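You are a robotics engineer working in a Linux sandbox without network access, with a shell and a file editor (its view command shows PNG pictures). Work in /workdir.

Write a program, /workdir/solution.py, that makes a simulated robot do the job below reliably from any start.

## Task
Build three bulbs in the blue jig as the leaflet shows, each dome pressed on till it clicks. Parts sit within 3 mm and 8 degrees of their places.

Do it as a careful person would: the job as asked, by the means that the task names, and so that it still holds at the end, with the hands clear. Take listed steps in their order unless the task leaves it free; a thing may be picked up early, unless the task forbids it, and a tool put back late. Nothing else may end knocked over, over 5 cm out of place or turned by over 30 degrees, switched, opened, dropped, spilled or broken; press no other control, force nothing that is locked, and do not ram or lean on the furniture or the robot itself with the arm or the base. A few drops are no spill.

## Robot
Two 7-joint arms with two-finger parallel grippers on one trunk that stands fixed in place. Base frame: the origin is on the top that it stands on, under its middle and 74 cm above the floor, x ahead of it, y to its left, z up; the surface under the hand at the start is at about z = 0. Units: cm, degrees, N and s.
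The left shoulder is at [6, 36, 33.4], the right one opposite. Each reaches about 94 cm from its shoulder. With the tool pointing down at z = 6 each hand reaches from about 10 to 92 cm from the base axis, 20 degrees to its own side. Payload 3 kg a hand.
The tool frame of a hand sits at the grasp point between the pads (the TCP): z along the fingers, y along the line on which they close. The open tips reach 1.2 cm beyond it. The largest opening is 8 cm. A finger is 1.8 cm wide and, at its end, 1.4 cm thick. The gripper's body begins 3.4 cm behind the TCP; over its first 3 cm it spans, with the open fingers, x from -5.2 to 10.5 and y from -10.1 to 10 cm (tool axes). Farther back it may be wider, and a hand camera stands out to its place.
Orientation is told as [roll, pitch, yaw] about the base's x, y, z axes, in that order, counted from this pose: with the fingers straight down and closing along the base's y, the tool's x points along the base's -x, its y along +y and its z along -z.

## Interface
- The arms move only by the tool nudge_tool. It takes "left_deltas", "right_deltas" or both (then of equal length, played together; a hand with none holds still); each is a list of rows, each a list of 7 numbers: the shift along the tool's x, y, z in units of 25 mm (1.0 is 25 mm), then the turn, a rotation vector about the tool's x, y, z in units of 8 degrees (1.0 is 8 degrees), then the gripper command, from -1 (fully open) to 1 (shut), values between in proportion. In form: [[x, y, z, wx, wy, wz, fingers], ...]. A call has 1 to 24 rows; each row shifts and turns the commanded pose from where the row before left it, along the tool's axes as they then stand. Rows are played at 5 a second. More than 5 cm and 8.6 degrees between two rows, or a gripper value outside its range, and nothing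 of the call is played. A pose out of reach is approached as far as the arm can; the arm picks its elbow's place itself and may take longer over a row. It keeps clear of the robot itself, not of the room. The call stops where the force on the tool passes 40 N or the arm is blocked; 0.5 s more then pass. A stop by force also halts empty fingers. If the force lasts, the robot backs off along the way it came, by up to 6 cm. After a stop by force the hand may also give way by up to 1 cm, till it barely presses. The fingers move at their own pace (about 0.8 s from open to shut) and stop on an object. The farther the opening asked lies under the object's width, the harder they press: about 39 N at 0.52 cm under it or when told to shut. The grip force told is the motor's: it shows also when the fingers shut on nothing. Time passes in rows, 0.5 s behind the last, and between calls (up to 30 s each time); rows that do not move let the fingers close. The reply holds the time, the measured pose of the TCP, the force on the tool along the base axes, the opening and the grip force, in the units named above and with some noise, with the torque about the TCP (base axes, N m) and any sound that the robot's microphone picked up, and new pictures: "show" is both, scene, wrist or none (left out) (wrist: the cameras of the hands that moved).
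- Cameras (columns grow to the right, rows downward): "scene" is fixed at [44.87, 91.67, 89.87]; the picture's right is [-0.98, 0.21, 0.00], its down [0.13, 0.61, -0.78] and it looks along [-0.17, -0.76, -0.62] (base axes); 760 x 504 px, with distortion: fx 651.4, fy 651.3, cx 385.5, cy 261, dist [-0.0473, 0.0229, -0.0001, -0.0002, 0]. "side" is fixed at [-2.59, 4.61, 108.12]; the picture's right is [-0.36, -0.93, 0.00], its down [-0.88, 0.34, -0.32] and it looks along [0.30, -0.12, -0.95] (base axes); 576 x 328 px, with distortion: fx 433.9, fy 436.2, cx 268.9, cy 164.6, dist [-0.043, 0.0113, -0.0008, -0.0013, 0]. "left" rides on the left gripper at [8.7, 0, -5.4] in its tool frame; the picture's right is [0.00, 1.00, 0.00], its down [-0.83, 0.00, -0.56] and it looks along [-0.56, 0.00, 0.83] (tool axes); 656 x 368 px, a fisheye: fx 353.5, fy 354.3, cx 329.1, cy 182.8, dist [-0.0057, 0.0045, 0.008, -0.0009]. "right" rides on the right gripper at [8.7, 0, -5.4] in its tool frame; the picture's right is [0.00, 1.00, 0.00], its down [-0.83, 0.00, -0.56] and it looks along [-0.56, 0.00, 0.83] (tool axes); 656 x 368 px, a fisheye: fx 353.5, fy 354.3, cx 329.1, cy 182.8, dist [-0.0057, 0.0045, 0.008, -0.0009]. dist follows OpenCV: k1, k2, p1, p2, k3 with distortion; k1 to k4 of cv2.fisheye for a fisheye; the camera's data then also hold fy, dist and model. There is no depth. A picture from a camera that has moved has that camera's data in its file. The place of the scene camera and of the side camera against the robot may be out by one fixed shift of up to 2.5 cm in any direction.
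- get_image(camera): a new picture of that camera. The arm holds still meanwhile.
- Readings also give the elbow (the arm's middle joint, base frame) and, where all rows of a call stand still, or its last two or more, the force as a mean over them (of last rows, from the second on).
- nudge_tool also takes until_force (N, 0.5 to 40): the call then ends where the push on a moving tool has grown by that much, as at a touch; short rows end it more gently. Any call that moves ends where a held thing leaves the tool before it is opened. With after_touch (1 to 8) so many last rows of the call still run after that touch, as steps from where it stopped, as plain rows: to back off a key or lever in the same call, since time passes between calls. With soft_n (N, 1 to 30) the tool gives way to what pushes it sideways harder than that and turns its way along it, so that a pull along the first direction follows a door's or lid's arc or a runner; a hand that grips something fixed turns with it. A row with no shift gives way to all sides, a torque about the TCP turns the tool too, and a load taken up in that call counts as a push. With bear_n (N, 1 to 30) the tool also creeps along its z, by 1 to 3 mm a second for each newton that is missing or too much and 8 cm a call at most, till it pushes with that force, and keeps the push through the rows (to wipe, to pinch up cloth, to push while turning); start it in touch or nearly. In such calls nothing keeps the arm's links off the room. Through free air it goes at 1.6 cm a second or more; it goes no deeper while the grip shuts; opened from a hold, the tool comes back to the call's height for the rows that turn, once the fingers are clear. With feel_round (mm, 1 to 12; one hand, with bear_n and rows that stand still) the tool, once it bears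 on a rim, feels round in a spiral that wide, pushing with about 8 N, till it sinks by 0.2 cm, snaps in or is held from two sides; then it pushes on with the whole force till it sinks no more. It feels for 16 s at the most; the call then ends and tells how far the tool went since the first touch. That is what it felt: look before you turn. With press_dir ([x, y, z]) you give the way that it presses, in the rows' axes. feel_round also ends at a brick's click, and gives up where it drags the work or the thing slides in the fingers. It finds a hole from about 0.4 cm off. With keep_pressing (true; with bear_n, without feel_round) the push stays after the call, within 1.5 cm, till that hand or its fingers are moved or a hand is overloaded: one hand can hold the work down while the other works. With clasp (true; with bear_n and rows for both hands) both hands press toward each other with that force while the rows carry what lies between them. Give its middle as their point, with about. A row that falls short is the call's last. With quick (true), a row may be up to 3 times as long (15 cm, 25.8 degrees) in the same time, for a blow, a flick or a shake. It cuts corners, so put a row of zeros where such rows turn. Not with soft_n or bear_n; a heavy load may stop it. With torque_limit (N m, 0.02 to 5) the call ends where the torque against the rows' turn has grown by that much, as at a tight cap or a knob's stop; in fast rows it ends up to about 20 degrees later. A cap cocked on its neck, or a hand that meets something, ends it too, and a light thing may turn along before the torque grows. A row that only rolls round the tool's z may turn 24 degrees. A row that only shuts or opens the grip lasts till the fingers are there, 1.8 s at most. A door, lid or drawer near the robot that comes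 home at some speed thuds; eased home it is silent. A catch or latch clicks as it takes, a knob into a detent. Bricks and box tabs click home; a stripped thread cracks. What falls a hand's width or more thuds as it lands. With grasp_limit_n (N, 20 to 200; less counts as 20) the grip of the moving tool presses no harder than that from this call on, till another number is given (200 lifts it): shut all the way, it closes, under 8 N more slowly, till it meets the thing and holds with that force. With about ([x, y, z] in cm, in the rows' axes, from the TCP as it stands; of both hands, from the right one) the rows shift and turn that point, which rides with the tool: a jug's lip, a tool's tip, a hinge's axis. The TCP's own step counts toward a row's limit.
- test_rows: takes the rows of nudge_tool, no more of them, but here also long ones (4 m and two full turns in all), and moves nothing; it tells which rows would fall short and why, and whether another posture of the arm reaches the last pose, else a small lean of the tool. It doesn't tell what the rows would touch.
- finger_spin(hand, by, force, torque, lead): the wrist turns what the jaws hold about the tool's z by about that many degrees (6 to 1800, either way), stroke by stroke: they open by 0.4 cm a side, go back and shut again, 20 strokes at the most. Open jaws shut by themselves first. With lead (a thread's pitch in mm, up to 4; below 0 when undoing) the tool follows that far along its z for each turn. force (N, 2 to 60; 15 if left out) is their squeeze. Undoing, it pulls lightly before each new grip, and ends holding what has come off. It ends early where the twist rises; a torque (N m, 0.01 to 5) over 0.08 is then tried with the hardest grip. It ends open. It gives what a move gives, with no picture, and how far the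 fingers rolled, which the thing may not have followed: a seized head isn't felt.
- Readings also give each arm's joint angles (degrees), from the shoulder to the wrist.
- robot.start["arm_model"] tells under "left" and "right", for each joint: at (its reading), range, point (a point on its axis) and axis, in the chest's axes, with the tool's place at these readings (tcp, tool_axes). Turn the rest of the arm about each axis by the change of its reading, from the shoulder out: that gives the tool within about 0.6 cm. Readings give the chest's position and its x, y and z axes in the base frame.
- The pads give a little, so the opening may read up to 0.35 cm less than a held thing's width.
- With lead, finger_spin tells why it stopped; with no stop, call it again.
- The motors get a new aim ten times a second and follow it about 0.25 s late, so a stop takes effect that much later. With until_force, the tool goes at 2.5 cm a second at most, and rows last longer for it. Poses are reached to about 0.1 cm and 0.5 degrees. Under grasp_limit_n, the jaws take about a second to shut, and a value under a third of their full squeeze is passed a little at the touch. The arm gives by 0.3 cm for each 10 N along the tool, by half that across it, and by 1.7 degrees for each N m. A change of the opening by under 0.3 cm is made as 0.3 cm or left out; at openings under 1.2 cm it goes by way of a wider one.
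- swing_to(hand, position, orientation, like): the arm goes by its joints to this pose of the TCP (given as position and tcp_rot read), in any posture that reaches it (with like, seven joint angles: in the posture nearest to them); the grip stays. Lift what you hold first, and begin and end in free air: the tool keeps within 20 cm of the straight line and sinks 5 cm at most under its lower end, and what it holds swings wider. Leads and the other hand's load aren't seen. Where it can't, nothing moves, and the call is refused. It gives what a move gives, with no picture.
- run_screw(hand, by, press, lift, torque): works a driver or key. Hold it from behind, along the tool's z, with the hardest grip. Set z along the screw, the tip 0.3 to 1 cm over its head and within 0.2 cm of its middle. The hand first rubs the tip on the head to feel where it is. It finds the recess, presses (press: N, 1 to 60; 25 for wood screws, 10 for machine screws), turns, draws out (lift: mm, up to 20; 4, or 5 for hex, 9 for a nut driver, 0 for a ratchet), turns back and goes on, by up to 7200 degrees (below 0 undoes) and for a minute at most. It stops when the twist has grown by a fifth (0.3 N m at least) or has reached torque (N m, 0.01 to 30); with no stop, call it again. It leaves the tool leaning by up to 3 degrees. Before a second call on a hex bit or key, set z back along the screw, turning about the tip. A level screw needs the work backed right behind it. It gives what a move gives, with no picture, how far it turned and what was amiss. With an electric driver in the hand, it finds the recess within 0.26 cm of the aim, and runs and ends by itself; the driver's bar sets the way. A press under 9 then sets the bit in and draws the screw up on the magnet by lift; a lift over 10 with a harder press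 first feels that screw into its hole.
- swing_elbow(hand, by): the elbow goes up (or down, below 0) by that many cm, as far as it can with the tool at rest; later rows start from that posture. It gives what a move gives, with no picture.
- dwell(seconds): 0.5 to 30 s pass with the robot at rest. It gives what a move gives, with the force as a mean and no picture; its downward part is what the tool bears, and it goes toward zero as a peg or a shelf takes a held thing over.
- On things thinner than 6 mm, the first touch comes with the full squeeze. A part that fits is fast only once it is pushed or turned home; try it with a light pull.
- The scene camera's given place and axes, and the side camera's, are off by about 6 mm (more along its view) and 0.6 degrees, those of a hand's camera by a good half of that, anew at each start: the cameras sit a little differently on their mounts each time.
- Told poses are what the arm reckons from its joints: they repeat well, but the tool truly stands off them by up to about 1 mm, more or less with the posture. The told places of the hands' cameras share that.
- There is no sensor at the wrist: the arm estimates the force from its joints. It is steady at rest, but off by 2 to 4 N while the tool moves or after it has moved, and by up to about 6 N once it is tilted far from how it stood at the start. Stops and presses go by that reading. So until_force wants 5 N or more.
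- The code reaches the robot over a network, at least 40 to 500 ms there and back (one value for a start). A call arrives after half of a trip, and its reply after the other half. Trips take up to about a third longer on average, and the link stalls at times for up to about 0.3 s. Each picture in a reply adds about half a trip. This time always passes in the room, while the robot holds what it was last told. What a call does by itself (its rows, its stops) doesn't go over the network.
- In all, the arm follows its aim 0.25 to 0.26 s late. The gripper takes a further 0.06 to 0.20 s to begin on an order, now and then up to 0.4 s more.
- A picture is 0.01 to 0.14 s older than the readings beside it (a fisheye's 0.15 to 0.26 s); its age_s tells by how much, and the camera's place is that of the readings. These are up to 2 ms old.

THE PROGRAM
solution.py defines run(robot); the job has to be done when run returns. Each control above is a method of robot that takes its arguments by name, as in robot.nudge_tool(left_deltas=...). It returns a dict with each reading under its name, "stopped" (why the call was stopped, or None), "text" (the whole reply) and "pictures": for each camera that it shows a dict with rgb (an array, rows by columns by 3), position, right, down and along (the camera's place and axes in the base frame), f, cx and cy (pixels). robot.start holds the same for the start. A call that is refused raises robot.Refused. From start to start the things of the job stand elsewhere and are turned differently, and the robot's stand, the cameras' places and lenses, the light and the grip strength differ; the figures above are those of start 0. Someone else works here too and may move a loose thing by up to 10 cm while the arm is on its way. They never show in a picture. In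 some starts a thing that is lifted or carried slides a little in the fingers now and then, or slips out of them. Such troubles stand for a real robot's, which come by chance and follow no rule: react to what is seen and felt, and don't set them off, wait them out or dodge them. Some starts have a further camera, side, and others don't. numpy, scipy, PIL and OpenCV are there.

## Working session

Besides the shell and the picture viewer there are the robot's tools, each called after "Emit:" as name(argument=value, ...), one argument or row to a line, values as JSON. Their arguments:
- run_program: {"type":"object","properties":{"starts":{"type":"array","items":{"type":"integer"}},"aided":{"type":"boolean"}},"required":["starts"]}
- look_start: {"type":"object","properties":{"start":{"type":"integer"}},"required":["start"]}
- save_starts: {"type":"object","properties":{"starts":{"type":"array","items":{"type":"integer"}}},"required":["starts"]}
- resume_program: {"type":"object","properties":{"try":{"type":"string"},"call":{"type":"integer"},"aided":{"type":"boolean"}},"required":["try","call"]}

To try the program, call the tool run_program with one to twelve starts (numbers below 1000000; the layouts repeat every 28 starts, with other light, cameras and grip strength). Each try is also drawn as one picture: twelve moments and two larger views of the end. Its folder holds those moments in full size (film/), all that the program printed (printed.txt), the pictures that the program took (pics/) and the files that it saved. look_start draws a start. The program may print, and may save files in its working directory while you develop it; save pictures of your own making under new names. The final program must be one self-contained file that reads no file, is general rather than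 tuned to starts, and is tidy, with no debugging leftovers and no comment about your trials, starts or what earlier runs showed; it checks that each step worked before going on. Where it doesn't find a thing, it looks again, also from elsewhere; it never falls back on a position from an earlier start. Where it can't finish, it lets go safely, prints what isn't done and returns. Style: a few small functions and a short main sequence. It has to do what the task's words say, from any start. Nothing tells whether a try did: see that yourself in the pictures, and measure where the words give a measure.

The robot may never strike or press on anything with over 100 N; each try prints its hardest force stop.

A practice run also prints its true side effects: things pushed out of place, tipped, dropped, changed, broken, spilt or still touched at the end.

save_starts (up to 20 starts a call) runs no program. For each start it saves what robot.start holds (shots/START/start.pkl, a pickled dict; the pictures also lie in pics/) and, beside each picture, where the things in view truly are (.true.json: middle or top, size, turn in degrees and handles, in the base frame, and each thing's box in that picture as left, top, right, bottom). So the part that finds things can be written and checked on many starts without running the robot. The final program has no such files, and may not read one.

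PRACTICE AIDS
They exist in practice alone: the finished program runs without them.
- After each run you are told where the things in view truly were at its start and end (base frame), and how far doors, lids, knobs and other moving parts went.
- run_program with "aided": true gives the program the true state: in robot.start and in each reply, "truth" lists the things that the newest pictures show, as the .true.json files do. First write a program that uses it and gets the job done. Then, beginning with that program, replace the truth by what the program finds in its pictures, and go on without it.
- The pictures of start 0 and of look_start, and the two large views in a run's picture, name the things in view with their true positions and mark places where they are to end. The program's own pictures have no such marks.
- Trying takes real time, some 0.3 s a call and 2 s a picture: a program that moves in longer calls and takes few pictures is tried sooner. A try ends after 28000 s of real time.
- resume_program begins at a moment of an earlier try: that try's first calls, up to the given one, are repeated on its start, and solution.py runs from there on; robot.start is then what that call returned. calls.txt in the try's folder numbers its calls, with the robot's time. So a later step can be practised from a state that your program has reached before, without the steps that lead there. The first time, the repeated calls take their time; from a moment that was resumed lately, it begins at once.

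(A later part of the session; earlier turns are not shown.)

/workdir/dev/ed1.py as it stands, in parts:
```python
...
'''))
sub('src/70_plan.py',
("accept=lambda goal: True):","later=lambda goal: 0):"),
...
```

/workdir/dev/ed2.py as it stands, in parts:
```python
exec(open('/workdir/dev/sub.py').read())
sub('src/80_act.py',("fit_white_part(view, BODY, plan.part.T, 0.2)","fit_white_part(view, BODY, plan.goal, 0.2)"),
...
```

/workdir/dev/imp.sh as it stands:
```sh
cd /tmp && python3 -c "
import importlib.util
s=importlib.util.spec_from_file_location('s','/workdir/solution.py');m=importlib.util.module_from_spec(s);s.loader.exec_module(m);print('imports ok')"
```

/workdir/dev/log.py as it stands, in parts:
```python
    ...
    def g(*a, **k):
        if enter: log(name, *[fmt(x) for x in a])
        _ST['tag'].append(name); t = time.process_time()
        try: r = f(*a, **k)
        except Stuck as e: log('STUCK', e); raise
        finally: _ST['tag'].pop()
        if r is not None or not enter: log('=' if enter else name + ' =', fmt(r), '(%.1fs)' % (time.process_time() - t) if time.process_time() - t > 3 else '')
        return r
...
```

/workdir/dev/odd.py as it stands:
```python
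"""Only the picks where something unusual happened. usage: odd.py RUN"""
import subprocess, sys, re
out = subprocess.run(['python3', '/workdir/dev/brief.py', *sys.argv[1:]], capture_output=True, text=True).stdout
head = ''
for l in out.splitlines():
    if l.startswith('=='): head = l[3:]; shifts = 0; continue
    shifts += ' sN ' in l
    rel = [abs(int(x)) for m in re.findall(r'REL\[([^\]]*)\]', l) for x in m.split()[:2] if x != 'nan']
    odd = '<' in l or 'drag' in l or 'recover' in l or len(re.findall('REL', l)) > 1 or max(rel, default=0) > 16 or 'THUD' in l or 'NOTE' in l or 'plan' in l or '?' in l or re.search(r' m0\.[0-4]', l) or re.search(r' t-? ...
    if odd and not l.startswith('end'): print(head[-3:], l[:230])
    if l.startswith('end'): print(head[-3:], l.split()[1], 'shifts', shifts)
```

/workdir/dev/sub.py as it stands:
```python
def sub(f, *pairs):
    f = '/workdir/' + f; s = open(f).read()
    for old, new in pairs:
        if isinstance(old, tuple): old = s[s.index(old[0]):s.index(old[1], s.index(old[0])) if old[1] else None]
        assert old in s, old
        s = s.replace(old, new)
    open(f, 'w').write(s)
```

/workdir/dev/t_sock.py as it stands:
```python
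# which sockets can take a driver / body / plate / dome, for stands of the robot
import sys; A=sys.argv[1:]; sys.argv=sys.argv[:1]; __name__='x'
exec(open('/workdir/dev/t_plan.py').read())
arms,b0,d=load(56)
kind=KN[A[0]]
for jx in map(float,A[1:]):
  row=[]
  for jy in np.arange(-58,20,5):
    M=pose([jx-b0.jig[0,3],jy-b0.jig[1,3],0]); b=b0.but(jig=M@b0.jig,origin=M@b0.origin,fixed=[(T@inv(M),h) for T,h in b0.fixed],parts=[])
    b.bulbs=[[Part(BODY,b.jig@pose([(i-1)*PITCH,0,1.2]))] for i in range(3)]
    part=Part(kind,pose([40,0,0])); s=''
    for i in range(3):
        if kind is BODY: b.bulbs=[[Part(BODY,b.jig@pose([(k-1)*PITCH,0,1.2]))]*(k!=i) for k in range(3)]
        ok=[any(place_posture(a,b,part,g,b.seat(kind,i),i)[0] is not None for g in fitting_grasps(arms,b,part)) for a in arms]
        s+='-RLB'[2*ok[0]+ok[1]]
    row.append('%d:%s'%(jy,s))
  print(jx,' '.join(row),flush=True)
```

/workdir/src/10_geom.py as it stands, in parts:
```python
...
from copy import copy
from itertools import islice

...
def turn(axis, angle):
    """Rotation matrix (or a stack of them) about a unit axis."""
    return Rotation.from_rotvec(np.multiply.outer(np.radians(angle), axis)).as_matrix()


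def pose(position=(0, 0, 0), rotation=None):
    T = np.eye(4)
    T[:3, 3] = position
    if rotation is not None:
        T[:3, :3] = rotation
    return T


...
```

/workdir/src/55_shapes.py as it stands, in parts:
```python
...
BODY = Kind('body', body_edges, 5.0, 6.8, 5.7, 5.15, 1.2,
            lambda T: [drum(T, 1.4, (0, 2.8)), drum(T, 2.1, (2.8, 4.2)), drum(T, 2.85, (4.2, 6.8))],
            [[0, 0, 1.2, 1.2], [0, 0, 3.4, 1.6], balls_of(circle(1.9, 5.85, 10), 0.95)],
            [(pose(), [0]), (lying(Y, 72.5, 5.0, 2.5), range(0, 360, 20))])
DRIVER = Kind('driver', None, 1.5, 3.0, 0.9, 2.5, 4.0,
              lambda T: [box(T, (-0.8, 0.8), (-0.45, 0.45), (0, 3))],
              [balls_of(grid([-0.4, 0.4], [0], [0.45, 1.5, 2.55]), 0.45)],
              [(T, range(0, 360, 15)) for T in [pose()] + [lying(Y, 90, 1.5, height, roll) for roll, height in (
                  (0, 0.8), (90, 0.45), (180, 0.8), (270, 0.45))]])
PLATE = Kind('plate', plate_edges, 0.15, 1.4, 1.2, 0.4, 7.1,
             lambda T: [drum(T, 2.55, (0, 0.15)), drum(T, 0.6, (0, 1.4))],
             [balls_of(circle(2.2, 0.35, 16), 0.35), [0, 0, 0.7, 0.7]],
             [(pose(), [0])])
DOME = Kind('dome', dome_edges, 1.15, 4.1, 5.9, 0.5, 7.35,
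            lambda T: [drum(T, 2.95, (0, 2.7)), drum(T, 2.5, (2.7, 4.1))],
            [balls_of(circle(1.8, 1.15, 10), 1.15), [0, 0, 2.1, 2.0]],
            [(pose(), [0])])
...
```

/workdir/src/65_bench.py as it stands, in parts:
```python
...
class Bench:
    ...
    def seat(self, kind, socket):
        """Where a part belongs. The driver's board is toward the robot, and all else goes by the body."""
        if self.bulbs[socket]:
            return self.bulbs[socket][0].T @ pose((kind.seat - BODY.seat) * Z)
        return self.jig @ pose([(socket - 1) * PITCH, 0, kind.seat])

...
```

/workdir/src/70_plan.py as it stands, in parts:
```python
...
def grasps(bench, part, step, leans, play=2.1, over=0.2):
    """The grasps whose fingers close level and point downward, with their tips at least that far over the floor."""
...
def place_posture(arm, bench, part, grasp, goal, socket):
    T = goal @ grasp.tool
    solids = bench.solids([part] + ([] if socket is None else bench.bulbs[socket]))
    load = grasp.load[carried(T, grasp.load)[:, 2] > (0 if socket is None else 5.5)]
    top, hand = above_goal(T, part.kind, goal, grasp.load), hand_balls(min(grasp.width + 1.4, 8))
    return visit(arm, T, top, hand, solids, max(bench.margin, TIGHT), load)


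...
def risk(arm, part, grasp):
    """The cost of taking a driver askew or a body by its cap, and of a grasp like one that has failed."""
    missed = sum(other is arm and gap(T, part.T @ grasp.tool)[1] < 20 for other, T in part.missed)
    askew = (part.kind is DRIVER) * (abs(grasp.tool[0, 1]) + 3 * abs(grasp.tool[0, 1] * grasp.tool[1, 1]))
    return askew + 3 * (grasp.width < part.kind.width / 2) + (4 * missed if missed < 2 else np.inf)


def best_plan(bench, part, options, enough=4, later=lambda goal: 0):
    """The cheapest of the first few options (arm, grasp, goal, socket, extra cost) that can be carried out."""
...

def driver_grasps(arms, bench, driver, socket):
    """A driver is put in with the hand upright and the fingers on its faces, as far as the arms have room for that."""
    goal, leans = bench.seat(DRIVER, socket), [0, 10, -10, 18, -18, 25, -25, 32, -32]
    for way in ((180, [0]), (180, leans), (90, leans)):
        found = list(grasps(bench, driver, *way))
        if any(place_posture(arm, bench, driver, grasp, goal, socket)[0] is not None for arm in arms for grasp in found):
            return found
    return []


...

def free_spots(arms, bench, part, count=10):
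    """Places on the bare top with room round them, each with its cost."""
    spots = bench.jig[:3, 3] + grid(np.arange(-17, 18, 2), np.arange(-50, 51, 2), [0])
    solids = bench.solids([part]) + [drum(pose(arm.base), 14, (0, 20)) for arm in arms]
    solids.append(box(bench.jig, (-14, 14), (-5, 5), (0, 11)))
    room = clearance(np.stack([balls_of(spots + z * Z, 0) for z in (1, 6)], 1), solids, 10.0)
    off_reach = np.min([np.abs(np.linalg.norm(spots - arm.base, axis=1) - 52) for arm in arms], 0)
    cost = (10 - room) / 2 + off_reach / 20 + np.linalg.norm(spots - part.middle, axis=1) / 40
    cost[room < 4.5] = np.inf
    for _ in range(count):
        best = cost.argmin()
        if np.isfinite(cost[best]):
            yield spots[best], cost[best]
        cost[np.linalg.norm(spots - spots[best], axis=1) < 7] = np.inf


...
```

```bash
cd /workdir && cat > /tmp/e.py <<'EOF'
exec(open('/workdir/dev/sub.py').read())
sub('src/10_geom.py',('import islice','import islice, product'))
sub('src/70_plan.py',
(('def driver_grasps(arms, bench, driver, socket):','def free_spots'),
'''def fitting_grasps(bench, part):
    """Sets of grasps for putting the part in: the plain ones first, then those for a socket near an arm's base."""
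    leans = [10, -10, 18, -18, 25, -25, 32, -32]
    ways = [(180, [0]), (180, leans), (90, [0] + leans)] if part.kind is DRIVER else [(15, [0, 18, -18]), (15, leans)]
    return [list(grasps(bench, part, *way)) for way in ways if part.upright]


def plan_fitting(arms, bench, part, sockets, enough=4):
    """A plan that takes the part straight to one of the sockets."""
    def suits(holds, socket):
        goal = bench.seat(part.kind, socket)
        return any(place_posture(arm, bench, part, grasp, goal, socket)[0] is not None for grasp, arm in holds)

    turns = [0] if part.kind is DRIVER else [0, 180] if part.kind is BODY else range(0, 360, 30)
    sets = [list(product(found, [arm for arm in arms if arm.calibrated])) for found in fitting_grasps(bench, part)]
    options = []
    for socket in sockets:
        goals = [bench.seat(part.kind, socket) @ pose(rotation=turn(Z, angle)) for angle in turns]
        for grasp, arm in next((holds for holds in sets if suits(holds, socket)), []):
            cost = risk(arm, part, grasp)
            options += [(arm, grasp, goal, socket, cost) for goal in goals]
    return best_plan(bench, part, options, enough)


'''))
sub('dev/t_sock.py',('''        ok=[any(place_posture(a,b,part,g,b.seat(kind,i),i)[0] is not None for g in fitting_grasps(arms,b,part)) for a in arms]
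        s+='-RLB'[2*ok[0]+ok[1]]''','''        for t,gs in enumerate(fitting_grasps(b,part)):
            ok=[any(place_posture(a,b,part,g,b.seat(kind,i),i)[0] is not None for g in gs) for a in arms]
            if any(ok): break
        s+='-RLB'[2*ok[0]+ok[1]]+("'"*t)'''))
EOF
python3 /tmp/e.py; ./mk.sh dev/log.py && bash dev/imp.sh && for k in driver body plate dome; do python3 dev/t_sock.py $k 24.2; done
cat > dev/x_force.py <<'EOF'

# ==== dev: force driver grasps (wide / leaned), stop after the drivers
_fg = fitting_grasps
_mode = {'n': 0}
def fitting_grasps(bench, part):
    if part.kind is not DRIVER or not part.upright or not _mode.get('on'): return _fg(bench, part)
    k = (sum(len(b) > 1 for b in bench.bulbs) + int(abs(bench.jig[1, 3]))) % 4
    lean = [0, 18, 32, 25][k]
    return [[g for g in grasps(bench, part, 90, [lean, -lean] if lean else [0]) if g.by_edges]]
_fa2 = fit_all
def fit_all(arms, bench, kind):
    if kind in (PLATE, DOME): return
    _mode['on'] = kind is DRIVER
    _fa2(arms, bench, kind)
LIMIT = 900
EOF
./mk.sh dev/log.py dev/x_force.py && bash dev/imp.sh
```

```text
imports ok
24.2 -58:RRR -53:R''RR -48:R''RR -43:L''R''R -38:L'L''R -33:BB''R'' -28:BL'L'' -23:BBB'' -18:BBR -13:BBB -8:BBB -3:BBL 2:BBB 7:BBB 12:BRB 17:LBB
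24.2 -58:RRR -53:RRR -48:B'RR -43:LRR -38:BB'R -33:BLR -28:BBL -23:BBB -18:BBB -13:BBB -8:BBB -3:BBB 2:BBB 7:BBB 12:BBB 17:BBB
24.2 -58:RRR -53:RRR -48:B'RR -43:LRR -38:BB'R -33:BLB' -28:BBL -23:BBL -18:BBB -13:BBB -8:BBB -3:BBB 2:BBB 7:BBB 12:BBB 17:BBB
24.2 -58:RRR -53:RRR -48:B'RR -43:LRR -38:LL'R -33:BLB' -28:BBL -23:BBL -18:BBB -13:BBB -8:BBB -3:BBB 2:BBB 7:BBB 12:BBB 17:BBB
imports ok
```

Emit:
run_program(
  starts=[179,180,181,186],
  aided=true,
)

```text
start 179: the program ran to its end; ended at 478 s after 298 calls; force stops 0; side effects: none; picture: runs/028_start179/film.png
truly, at the start (base frame, cm): bulb body middle [42.4, -28.9, 3.4], turned 176.0 degrees; bulb driver middle [38.3, -10.4, 0.5], turned 118.0 degrees; diode plate middle [8.6, -55.8, 0.7], turned 151.0 degrees; bulb body middle [28.4, -19.6, 4.0], turned -176.0 degrees; bulb driver middle [15.7, -44.1, 1.5], turned 50.0 degrees; diode plate middle [17.2, -52.2, 0.7], turned 16.0 degrees; bulb body middle [35.4, -58.2, 3.4], turned 27.0 degrees; bulb driver middle [16.9, -6.5, 1.5], turned 153.0 degrees; diode plate middle [37.7, -94.6, 0.7], turned -118.0 degrees; opal dome middle [42.2, -41.7, 2.1], turned -140.0 degrees; opal dome middle [18.2, -63.7, 2.1], turned -7.0 degrees; opal dome middle [7.9, -86.1, 2.1], turned 38.0 degrees; scrap tray middle [32.2, 6.0, 1.5], turned -90.0 degrees; leaflet middle [60.1, 33.0, 13.3], turned -90.0 degrees; frosted lens middle [29.2, 33.0, 11.2], turned -90.0 degrees; screw barrel middle [29.2, 33.0, 8.9], turned -90.0 degrees
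truly, at the end (base frame, cm): bulb body middle [29.2, -44.2, 4.6], turned 90.0 degrees; bulb driver middle [29.2, -53.0, 5.5], turned -90.0 degrees; diode plate middle [8.6, -55.8, 0.7], turned 151.0 degrees; bulb body middle [29.2, -53.0, 4.6], turned 90.0 degrees; bulb driver middle [29.2, -61.8, 5.5], turned -91.0 degrees; diode plate middle [17.2, -52.2, 0.7], turned 16.0 degrees; bulb body middle [29.2, -61.8, 4.6], turned 90.0 degrees; bulb driver middle [29.2, -44.2, 5.5], turned -90.0 degrees; diode plate middle [37.7, -94.6, 0.7], turned -118.0 degrees; opal dome middle [42.2, -41.7, 2.1], turned -140.0 degrees; opal dome middle [18.2, -63.7, 2.1], turned -7.0 degrees; opal dome middle [7.9, -86.1, 2.1], turned 38.0 degrees

start 180: the program ran to its end; ended at 778 s after 399 calls; force stops 0; side effects: none; picture: runs/028_start180/film.png
truly, at the start (base frame, cm): bulb body middle [37.7, 6.5, 3.4], turned 11.0 degrees; bulb driver middle [8.7, 7.8, 1.5], turned -138.0 degrees; diode plate middle [29.5, -34.8, 0.7], turned 118.0 degrees; bulb body middle [50.0, 16.3, 3.4], turned 78.0 degrees; bulb driver middle [28.7, 10.9, 2.1], turned 135.0 degrees; diode plate middle [11.4, -47.6, 0.7], turned -59.0 degrees; bulb body middle [18.7, -10.8, 3.4], turned 22.0 degrees; bulb driver middle [23.3, -15.9, 0.8], turned 2.0 degrees; diode plate middle [19.2, -25.5, 0.7], turned 77.0 degrees; opal dome middle [30.8, -60.4, 2.1], turned -134.0 degrees; opal dome middle [36.7, -23.6, 2.1], turned 139.0 degrees; opal dome middle [27.7, -50.1, 2.1], turned -180.0 degrees; leaflet middle [54.7, -17.5, 13.3], turned -97.0 degrees
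truly, at the end (base frame, cm): bulb body middle [29.2, -4.2, 4.6], turned 90.0 degrees; bulb driver middle [29.1, -13.0, 5.5], turned -89.0 degrees; diode plate middle [46.2, -49.0, 0.7], turned 28.0 degrees; bulb body middle [29.2, -21.8, 4.6], turned 90.0 degrees; bulb driver middle [29.2, -4.2, 5.5], turned -90.0 degrees; diode plate middle [11.4, -47.6, 0.7], turned -59.0 degrees; bulb body middle [29.2, -13.0, 4.6], turned 90.0 degrees; bulb driver middle [29.2, -21.9, 5.5], turned -90.0 degrees; diode plate middle [9.9, -24.9, 0.7], turned 73.0 degrees; opal dome middle [30.8, -60.4, 2.1], turned -134.0 degrees; opal dome middle [46.2, -63.0, 2.1], turned 109.0 degrees; opal dome middle [27.7, -50.1, 2.1], turned -180.0 degrees

start 181: the program ran to its end; ended at 689 s after 388 calls; force stops 0; side effects: none; picture: runs/028_start181/film.png
truly, at the start (base frame, cm): bulb body middle [16.7, -25.8, 3.4], turned 142.0 degrees; bulb driver middle [45.1, -12.5, 1.5], turned 96.0 degrees; diode plate middle [42.1, -39.6, 0.7], turned 73.0 degrees; bulb body middle [23.0, -4.7, 4.0], turned -153.0 degrees; bulb driver middle [39.9, -8.9, 1.5], turned 46.0 degrees; diode plate middle [26.1, -72.4, 0.7], turned -161.0 degrees; bulb body middle [40.1, -16.9, 2.0], turned 61.0 degrees; bulb driver middle [42.4, -13.1, 1.5], turned 83.0 degrees; diode plate middle [36.7, -77.0, 0.7], turned -18.0 degrees; opal dome middle [39.6, -27.9, 2.1], turned -106.0 degrees; opal dome middle [19.9, -42.7, 2.1], turned 40.0 degrees; opal dome middle [34.8, -60.2, 2.1], turned 147.0 degrees; leaflet middle [59.3, -31.5, 13.3], turned -93.0 degrees
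truly, at the end (base frame, cm): bulb body middle [29.2, -29.2, 4.6], turned 89.0 degrees; bulb driver middle [29.1, -38.0, 5.5], turned -90.0 degrees; diode plate middle [42.1, -39.6, 0.7], turned 73.0 degrees; bulb body middle [29.2, -38.0, 4.6], turned 90.0 degrees; bulb driver middle [29.2, -46.8, 5.5], turned -90.0 degrees; diode plate middle [26.1, -72.4, 0.7], turned -161.0 degrees; bulb body middle [29.2, -46.8, 4.6], turned 90.0 degrees; bulb driver middle [29.2, -29.2, 5.5], turned -91.0 degrees; diode plate middle [36.7, -77.0, 0.7], turned -18.0 degrees; opal dome middle [39.6, -27.9, 2.1], turned -106.0 degrees; opal dome middle [46.2, 2.1, 2.1], turned -50.0 degrees; opal dome middle [34.8, -60.2, 2.1], turned 147.0 degrees

start 186: the program ran to its end; ended at 563 s after 309 calls; force stops 0; side effects: none; picture: runs/028_start186/film.png
truly, at the start (base frame, cm): bulb body middle [21.3, -25.4, 4.0], turned 171.0 degrees; bulb driver middle [28.5, -48.0, 1.5], turned 138.0 degrees; diode plate middle [35.4, -65.8, 0.7], turned 107.0 degrees; bulb body middle [36.6, -50.2, 3.4], turned 8.0 degrees; bulb driver middle [22.0, -32.3, 2.1], turned 19.0 degrees; diode plate middle [18.4, -88.4, 0.7], turned 113.0 degrees; bulb body middle [8.1, -61.0, 3.4], turned 117.0 degrees; bulb driver middle [29.8, -53.1, 1.5], turned 153.0 degrees; diode plate middle [33.7, -100.2, 0.7], turned -82.0 degrees; opal dome middle [15.9, -74.9, 2.1], turned 2.0 degrees; opal dome middle [27.2, -107.9, 2.1], turned 83.0 degrees; opal dome middle [5.2, -90.0, 2.1], turned -10.0 degrees; leaflet middle [55.1, 28.0, 13.3], turned -90.0 degrees
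truly, at the end (base frame, cm): bulb body middle [24.2, -58.0, 4.6], turned -90.0 degrees; bulb driver middle [24.2, -66.7, 5.5], turned -90.0 degrees; diode plate middle [35.4, -65.8, 0.7], turned 107.0 degrees; bulb body middle [24.2, -66.8, 4.6], turned -90.0 degrees; bulb driver middle [24.2, -58.0, 5.5], turned -90.0 degrees; diode plate middle [18.4, -88.4, 0.7], turned 113.0 degrees; bulb body middle [24.3, -49.2, 4.6], turned 90.0 degrees; bulb driver middle [24.2, -49.2, 5.5], turned -90.0 degrees; diode plate middle [33.7, -100.2, 0.7], turned -82.0 degrees; opal dome middle [15.9, -74.9, 2.1], turned 2.0 degrees; opal dome middle [27.2, -107.9, 2.1], turned 83.0 degrees; opal dome middle [5.2, -90.0, 2.1], turned -10.0 degrees
```

```bash
cd /workdir; python3 dev/odd.py 028 | cut -c1-200; cat src/75_look.py src/60_find.py
```

```text
179 83 r body (35,-58) s2 c4.2 m0.86 REL[4 3 -10] !2.70 m0.84 REL[8 1 -13] !1.09 t0 t-4
179 115 r body (42,-29) s0 c5.5 RR m0.87 REL[-11 -0 8] !1.08 t0 t4
179 477.8s shifts 3
180  search drag !z3.03 <the driver is gone> recover search drag !z2.79 <the driver is gone> recover search drag !z3.04 <the driver is gone> recover search drag !z2.79 <the driver is gone> recover sea
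180 274 r dome (37,-24) sN c5.0 m1.00 !0.07 <the plate is gone> recover search
180 302 r plate (30,-35) sN c7.3 RR m0.96 !-0.13 plan24s plan22s
180 778.2s shifts 5
181 176 r body (37,-17) sN c16.9 m0.30 !0.89
181 306 r driver (12,-12) s1 c8.9 m0.89 <the driver has turned in the fingers> recover put_aside m0.92 !-0.10 search
181 688.9s shifts 5
186 105 l driver (22,-32) sN c14.4 m0.53 !-0.02 t8
186 563.4s shifts 3
# ---------------------------------------------------------------- looking round

def go(arm, bench, q, T):
    arm.other.park(bench.solids())
    arm.travel(q, bench.solids(), T)


def from_above(swivel, tilt, R):
    return abs(swivel) / 120 + tilt / 12


def look_at(arms, bench, point, distance, dislike=from_above):
    """A picture of the point by the arm that can take it best, or None."""
    point = np.array(point, float)
    options = [(*arm.viewpoint(point, distance, bench.solids(), dislike), arm) for arm in arms]
    for _, q, T, arm in sorted(options, key=lambda option: option[0] + option[3].parked):
        if q is not None:
            try:
                go(arm, bench, q, T)
            except Stuck:
                continue
            view = arm.look()
            arm.hide_robot(view)
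            return view
    return None


def find_jig(arms, bench):
    """Looks along the bench for a blue oblong, and makes sure of it from right above."""
    views = []
    for y, distance in ((-20, 55), (10, 50), (-45, 50), (-20, 42), (40, 50), (-70, 50)):
        views += filter(None, [look_at(arms, bench, [30, y, 0], distance)])
        jig, score = guess_jig(views)
        view = score > 0.3 and look_at(arms, bench, jig[:3, 3], 42)
        if view:
            views.append(view)
            jig, match = fit_jig(view, guess_jig([view])[0], [1, 1, 0.5, 0.5, 0.5, 3], (10, 6, 4, 3, 2))
            if match > 0.7:
                return bench.set_jig(jig)
    raise Stuck('the jig was not found')


def calibrate(arm, bench, swivels):
    """Learns from pictures of the jig how the hand's camera sits, and where the jig is."""
    views = []
    for wanted, distance in zip(swivels, (20, 27, 20)):
        def dislike(swivel, tilt, R):
            return abs(swivel - wanted) / 30 + np.degrees(np.arccos(-R[2, 2])) / 15

        tries = (look_at([arm], bench, apply(bench.jig, 2 * Z), distance + more, dislike) for more in (0, 8, 20))
        views += islice(filter(None, tries), 1)
    views = [view for view in views if view.shows(view.project(apply(bench.jig, grid([-9, 9], [0], [2])))).any()]
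    if views:
        mount, jig, match = fit_mount(views, bench.jig)
        if match > 0.6:
            arm.mount, arm.calibrated = mount, True
            bench.set_jig(jig)


def survey(arms, bench):
    """Finds the jig, the things round it and the parts."""
    find_jig(arms, bench)
    for swivels in ((-90, 0, 90), (-45, 20, 60)):
        for arm in sorted(arms, key=lambda arm: -abs(bench.jig[1, 3] - arm.base[1])):
            if not arm.calibrated:
                calibrate(arm, bench, swivels)
    points = [(x, bench.jig[1, 3] + y, 0) for x, y in ((18, -36), (40, -36), (40, 0), (18, 0), (18, 40), (40, 40))]
    views = list(filter(None, (look_at(arms, bench, point, 42) for point in points)))
    bench.find_fixtures(views)
    for view in views:
        bench.notice(view)
    search(arms, bench, KINDS, bench.jig[:3, 3], 36)


def search(arms, bench, kinds, near, distance, dislike=from_above):
    """Looks at what has not been seen, the nearest first, till no part of these kinds is missing."""
    robot = [*MAST[:1], *(drum(pose(arm.base), 9, (0, 9)) for arm in arms)]
    wanted = bench.within(CELLS) & (clearance(balls_of(CELLS.reshape(-1, 3), 0)[:, None], robot + bench.fixed)
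                                    > 0).reshape(CELLS.shape[:2])
    remote = np.linalg.norm(CELLS - near, axis=-1)
    for _ in range(14):
        wanted &= ~bench.seen
        need = cv2.GaussianBlur(wanted.astype(np.float32), (0, 0), 7) * wanted
        if need.max() < 0.1 or all(bench.missing(kind) <= 0 for kind in kinds):
            return
        point = CELLS.reshape(-1, 3)[((need > 0.1) * (need + 0.3) / (remote + 15)).argmax()]
        wanted &= np.linalg.norm(CELLS - point, axis=-1) > 7
        view = look_at(arms, bench, point, distance, dislike)
        if view:
            bench.notice(view)


def search_anew(arms, bench, kind, near):
    """Goes over the whole bench for a part that is missing, and then once more from the side."""
    for distance, slant in ((36, 0), (30, 24)):
        if bench.missing(kind) > 0:
            bench.seen[:] = False
            search(arms, bench, [kind], near, distance, lambda swivel, tilt, R: abs(swivel) / 120 + abs(tilt - slant) / 12)


def inspect(arms, bench, part):
    """Takes a close look at a loose part, and forgets it if it isn't there."""
    def dislike(swivel, tilt, R):
        return abs(swivel) / 120 + (abs(tilt - 24) / 10 if part.kind is DRIVER else tilt / 12 + 3 * (tilt > 20))

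    for distance in (16, 21, 26, 33, 42)[part.kind is not BODY or not part.upright:]:
        view = look_at(arms, bench, part.middle, distance, dislike)
        if view is None:
            continue
        part.distance = np.inf
        bench.notice(view)
        if part not in bench.parts:
            raise Stuck(f'the {part.kind.name} is gone')
        part.inspected = np.isfinite(part.distance)
        if part.inspected and part.kind is BODY and part.upright:
            angle = pocket_turn(view, part.T)
            part.T, part.inspected = part.T @ pose(rotation=turn(Z, angle or 0)), angle is not None
        if part.inspected:
            return
    bench.parts.remove(part)
    raise Stuck(f"the {part.kind.name} can't be made out")
# ---------------------------------------------------------------- finding things

MAP_X, MAP_Y = np.arange(-10, 80, 0.5), np.arange(-120, 110, 0.5)


def ramp(image, low, high):
    return np.clip((image - low) / (high - low), 0, 1).astype(np.float32)


def whiteness(view):
    return ramp(view.grey, 105, 135) * ramp(np.abs(view.blue), 0.08, 0.05)


def mosaic(views, feature, z):
    """A map of the feature on the level z, NaN where no picture shows it."""
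    cells = grid(MAP_X, MAP_Y, [z]).reshape(len(MAP_X), len(MAP_Y), 3)
    total, weight = 0.0, 0.0
    for view in views:
        pixels = view.project(cells)
        steep = view.shows(pixels) * (np.maximum(unit(view.eye - cells)[..., 2] - 0.45, 0)) ** 2
        total, weight = total + steep * sample(feature(view), pixels), weight + steep
    return np.where(weight > 0, total / np.maximum(weight, 1e-9), np.nan)


def find_oblong(inside, around, half, yaws, allowed=True, open_back=False):
    """The pose of the oblong that best has the one map within it and the other round it, and its score up to 1."""
    n = int(2 * np.hypot(*half)) + 6
    cells = grid(*[np.arange(-n, n + 1) / 2] * 2, [0]).reshape(2 * n + 1, -1, 3)
    best = -np.inf, None
    for yaw in yaws:
        local = cells @ turn(Z, yaw)
        out = (np.abs(local[..., :2]) - half).max(-1)
        kernels = ramp(out, 0.25, -0.25), ramp(out, -0.25, 0.25) * (out < 2) * (not open_back or local[..., 1] < 0)
        score = allowed * sum(cv2.filter2D(np.nan_to_num(values, nan=0.3).astype(np.float32), -1, kernel / kernel.sum())
                              for values, kernel in zip((inside, around), kernels)) - 1
        i, j = np.unravel_index(score.argmax(), score.shape)
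        if score[i, j] > best[0]:
            best = score[i, j], pose([MAP_X[i], MAP_Y[j], 0], turn(Z, yaw))
    return best[::-1]


def stood(rest, kind, point, yaw, floor):
    """The pose of a part that rests on the floor with its middle over the point."""
    T = pose([0, 0, floor], turn(Z, yaw)) @ rest
    return shifted(T, (point - apply(T, kind.middle)) * [1, 1, 0])


def on_sight(view, pixel, rest, kind, floor):
    """Where the middle of a resting part is when it is seen at the pixel, and the height of what it rests on."""
    height = apply(rest, kind.middle)[2]
    z = floor(view.on_level(pixel, height + 0.3))
    return view.on_level(pixel, height + z), z


def guess_white_parts(view, pixel, floor):
    """The likeliest pose near the pixel for each way in which a white part can rest, the best first."""
    patch, pixels, to_patch = view.patch(view.grey, view.on_level(pixel, 2.0), 17, 8)
    slopes = np.stack([cv2.Sobel(patch, cv2.CV_32F, *order) / 8 for order in ((1, 0), (0, 1))], -1)
    strength = np.linalg.norm(slopes, axis=-1)
    agreement = [ramp(unit(slopes) @ direction[:2], 0.8, 0.95) * ramp(strength, 2, 10) for direction in circle(1, 0, 16)]
    agreement = np.stack([np.where(view.shows(pixels), cv2.dilate(a, np.ones((3, 3))), 0.35) for a in agreement])
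    n = len(patch)
    shifts = grid(*[range(-24, 25, 2)] * 2).astype(int)
    guesses = []
    for kind in (BODY, PLATE, DOME):
        for rest, yaws in kind.rests:
            point, z = on_sight(view, pixel, rest, kind, floor)
            tries = []
            for yaw in yaws:
                T = stood(rest, kind, point, yaw, z)
                edges = kind.edges(apply(inv(T), view.eye))[::2]
                spots, beside = (to_patch(apply(T, edges[:, 0] + d * edges[:, 1])) for d in (0, 0.05))
                x, y = np.clip(spots.round().astype(int)[:, None] + shifts, 0, n - 1).T
                scores = agreement[np.round(yaw_of((beside - spots).T) / 22.5).astype(int) % 16, y, x].mean(1)
                tries.append((scores.max(), yaw, pixels[tuple(n // 2 + shifts[scores.argmax(), ::-1])]))
            score, yaw, where = max(tries, key=lambda t: t[0])
            point, z = on_sight(view, where, rest, kind, floor)
            guesses.append((score, kind, stood(rest, kind, point, yaw, z)))
    return sorted(guesses, key=lambda guess: -guess[0])


def fit_white_part(view, kind, T, lift=0.05, tilt=0.01):
    """The part as it fits the picture near T, or None."""
    upright = tilt_of(T) < 20
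    spread = [1, 1, lift, tilt, tilt, 0.01] if upright else [1, 1, max(lift, 0.1), max(tilt, 1), max(tilt, 1), 15]
    far = view.scale(T[:3, 3]) * 0.45
    T, match, shown = fit_pose(view, kind.edges, T, spread, (max(far, 3), max(far / 2, 2.5), 2), pivot=kind.middle[2])
    part = Part(kind, T, match * min(shown + 0.2, 1), np.linalg.norm(T[:3, 3] - view.eye))
    return part if shown > 0.5 and match > 0.5 else None


def find_white_parts(view, allowed, floor):
    """Explains the white in the picture by parts, the largest patch first."""
    left = whiteness(view) * allowed
    scale = view.f[0] / view.eye[2]
    parts = []
    for _ in range(20):
        density = cv2.blur(left, (int(2 * scale),) * 2)
        if density.max() < 0.06:
            break
        pixel = np.array(cv2.minMaxLoc(density)[3], float)
        guesses = guess_white_parts(view, pixel, floor)
        fits = [fit_white_part(view, kind, T) for score, kind, T in guesses if score > max(0.4, guesses[0][0] - 0.2)]
        fits = [p for p in fits if p and looks_right(view, p)
                and all(np.linalg.norm(p.middle - other.middle) > 3.5 for other in parts)]
        if fits:
            parts.append(max(fits, key=lambda p: p.match))
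            outline = cv2.convexHull(view.project(parts[-1].hull).round().astype(np.int32))
            cv2.fillConvexPoly(left, outline, 0)
            cv2.polylines(left, [outline], True, 0, int(0.8 * scale))
        cv2.circle(left, pixel.astype(int), int((1 if fits else 2) * scale), 0, -1)
    return parts


def looks_right(view, part):
    """A dome is white all over, a plate has a dark knob, and a standing body is darker inside than on its rim."""
    def grey(radius, z, share=50):
        return np.percentile(sample(view.grey, view.project(apply(part.T, circle(radius, z, 24)))), share)

    if part.kind is DOME:
        return min(grey(0.4, 1.15), grey(1.3, 1.15), grey(2, 1.15)) > 105
    if part.kind is PLATE:
        return grey(2.2, 0.15) > max(105, 1.2 * grey(0.3, 1.0))
    if part.upright:
        return grey(2.77, 6.8) > 1.05 * grey(1.8, 6.8)
    return part.match > 0.65 and min(grey(0.8, 3, 20), grey(1.3, 4, 20), grey(1.8, 5, 50)) > 95


def pocket_turn(view, T):
    """How far the pocket in a body at T is turned from its x axis, or None: its walls show as straight lines."""
    yaws, across, score = np.arange(-90, 90, 1.0), np.linspace(-0.3, 0.3, 13), 0
    for quarter, (out, half) in enumerate([(0.95, 0.55), (0.6, 0.9)] * 2):
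        wall = grid(out + across, np.linspace(-half, half, 17), [3.65]).reshape(len(across), -1, 3)
        points = np.einsum('yij,anj->yani', turn(Z, yaws + 90 * quarter), wall)
        profile = sample(np.log(view.grey), view.project(apply(T, points))).mean(2)
        score = score + half * (np.abs(np.diff(profile)) ** 1.5).sum(1)
    score = ndimage.gaussian_filter1d(score, 2, mode='wrap')
    best = yaws[score.argmax()]
    return best if score[np.abs(wrap(yaws - best, 180)) > 25].max() < 0.75 * score.max() else None


def match_driver(view, poses, reach, fineness):
    """Draws the driver at each pose and slides it over the picture: the best score, pose and pixel of its middle."""
    point = apply(poses[0], DRIVER.middle)
    colours = np.dstack([ramp(view.green, 0, 0.14), ramp(view.yellow, 0.02, 0.24)])
    patch, pixels, to_patch = view.patch(colours, point, 4.4 + 2 * reach, fineness)
    shown = view.shows(pixels).astype(np.float32)
    patch *= shown[..., None]
    rim = int(reach * fineness)
    n = len(patch) - 2 * rim
    blur = 0.9 * fineness / view.scale(point) + 0.3
    best = 0.0, None, None
    for T in poses:
        drawing = np.zeros((3 * n, 3 * n, 2), np.float32)
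        for corners, colour in driver_blocks(apply(inv(T), view.eye)):
            outline = cv2.convexHull(np.round((3 * (to_patch(apply(T, corners)) - rim) + 1) * 16).astype(np.int32))
            cv2.fillConvexPoly(drawing, outline, colour, shift=4)
        drawing = cv2.GaussianBlur(cv2.resize(drawing, (n, n), interpolation=cv2.INTER_AREA), (0, 0), blur)
        near = cv2.dilate(ramp(drawing.max(2), 0.05, 0.1), np.ones((int(fineness) | 1,) * 2))
        size = (cv2.matchTemplate(shown, (drawing ** 2).sum(2), cv2.TM_CCORR)
                * cv2.matchTemplate((patch ** 2).sum(2), near, cv2.TM_CCORR))
        scores = cv2.matchTemplate(patch, drawing, cv2.TM_CCORR) / np.sqrt(np.maximum(size, 1))
        scores = cv2.resize(scores, None, fx=5, fy=5, interpolation=cv2.INTER_CUBIC)
        _, score, _, spot = cv2.minMaxLoc(scores)
        if score > best[0]:
            shift = ((np.array(spot) - 2) / 5 - rim) * view.scale(point) / fineness
            best = score, T, view.project(apply(T, DRIVER.middle)) + shift
    return best


def fit_driver(view, T, turns=range(-12, 13, 3)):
    """The driver as it fits the picture near T, on the same level."""
    for yaws in (turns, (-2, -1, 0, 1, 2)):
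        centre = pose(apply(T, DRIVER.middle))
        poses = [centre @ pose(rotation=turn(Z, yaw)) @ inv(centre) @ T for yaw in yaws]
        match, T, pixel = match_driver(view, poses, 0.6, min(2 * view.scale(centre[:3, 3]), 22))
        if T is None:
            return None
        T = shifted(T, view.on_level(pixel, centre[2, 3]) - centre[:3, 3])
    return Part(DRIVER, T, match, np.linalg.norm(T[:3, 3] - view.eye))


def find_drivers(view, allowed, floor):
    """Explains the green and yellow in the picture by drivers."""
    left = np.maximum(ramp(view.green, 0.025, 0.06), ramp(view.yellow, 0.08, 0.16) * ramp(view.red, 0.2, 0.14)) * allowed
    scale = view.f[0] / view.eye[2]
    parts = []
    for _ in range(8):
        density = cv2.GaussianBlur(left, (0, 0), 0.6 * scale)
        if density.max() < 0.05:
            break
        pixel = np.array(cv2.minMaxLoc(density)[3], float)
        fits = []
        for rest, yaws in DRIVER.rests:
            point, z = on_sight(view, pixel, rest, DRIVER, floor)
            match, T, where = match_driver(view, [stood(rest, DRIVER, point, yaw, z) for yaw in yaws], 1.3, 9)
            if T is not None:
                point, z = on_sight(view, where, rest, DRIVER, floor)
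                fits.append((match, stood(rest, DRIVER, point, yaw_of((T @ inv(rest))[:3, 0]), z)))
        fits = [fit_driver(view, T) for match, T in fits if match > max(fit[0] for fit in fits) - 0.06]
        part = max(filter(None, fits), key=lambda p: p.match, default=None)
        if part and part.match > 0.8 and all(np.linalg.norm(part.middle - other.middle) > 1 for other in parts):
            parts.append(part)
            outline = cv2.convexHull(view.project(part.hull).round().astype(np.int32))
            cv2.fillConvexPoly(left, outline, 0)
            cv2.polylines(left, [outline], True, 0, int(0.6 * scale))
        cv2.circle(left, pixel.astype(int), int(scale), 0, -1)
    return parts


def fit_tray(views, T):
    x, match, _ = fit_edges([(view, view.grey, tray_edges) for view in views],
                            lambda x: [inv(view.T) @ T @ twist(x) for view in views],
                            [1, 1, 0.01, 0.01, 0.01, 2], (8, 5, 3))
    return T @ twist(x * (match > 0.3))


def jig_sights(view):
    return [(view, 400 * view.blue, jig_outline), (view, view.rgb[..., 2], jig_rings)]


def fit_jig(view, T, spread, reaches):
    to_camera = inv(view.T) @ T
    x, match, shown = fit_edges(jig_sights(view), lambda x: [to_camera @ twist(x)] * 2, spread, reaches)
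    return T @ twist(x), match * (shown > 0.15)


def fit_mount(views, jig):
    """How the camera really sits against its told place and where the jig is, from pictures of it."""
    for view in views:
        view.T = view.told
        seen, _ = fit_jig(view, jig, [1, 1, 0.4, 0.5, 0.5, 2], (16, 10, 6, 4, 3, 2))
        view.T = jig @ inv(seen) @ view.told
    offsets = [inv(view.T) @ jig for view in views]

    def places(x):
        return [inv(view.told @ twist(x[:6])) @ jig @ twist(x[6:]) for view in views]

    spread = np.array([0.4] * 3 + [0.4] * 3 + [1, 1, 0.05, 0.05, 0.05, 2])
    corners = grid([-10, 10], [-3, 3], [1.5])
    start = least_squares(lambda x: np.r_[np.ravel([apply(a, corners) - apply(b, corners) for a, b in zip(
        places(x), offsets)]) / 0.1, x / spread], np.zeros(12)).x
    x, match, _ = fit_edges([sight for view in views for sight in jig_sights(view)],
                            lambda x: np.repeat(places(start + x), 2, 0), spread, (4, 3, 2))
    x += start
    return twist(x[:6]), jig @ twist(x[6:]), match
```

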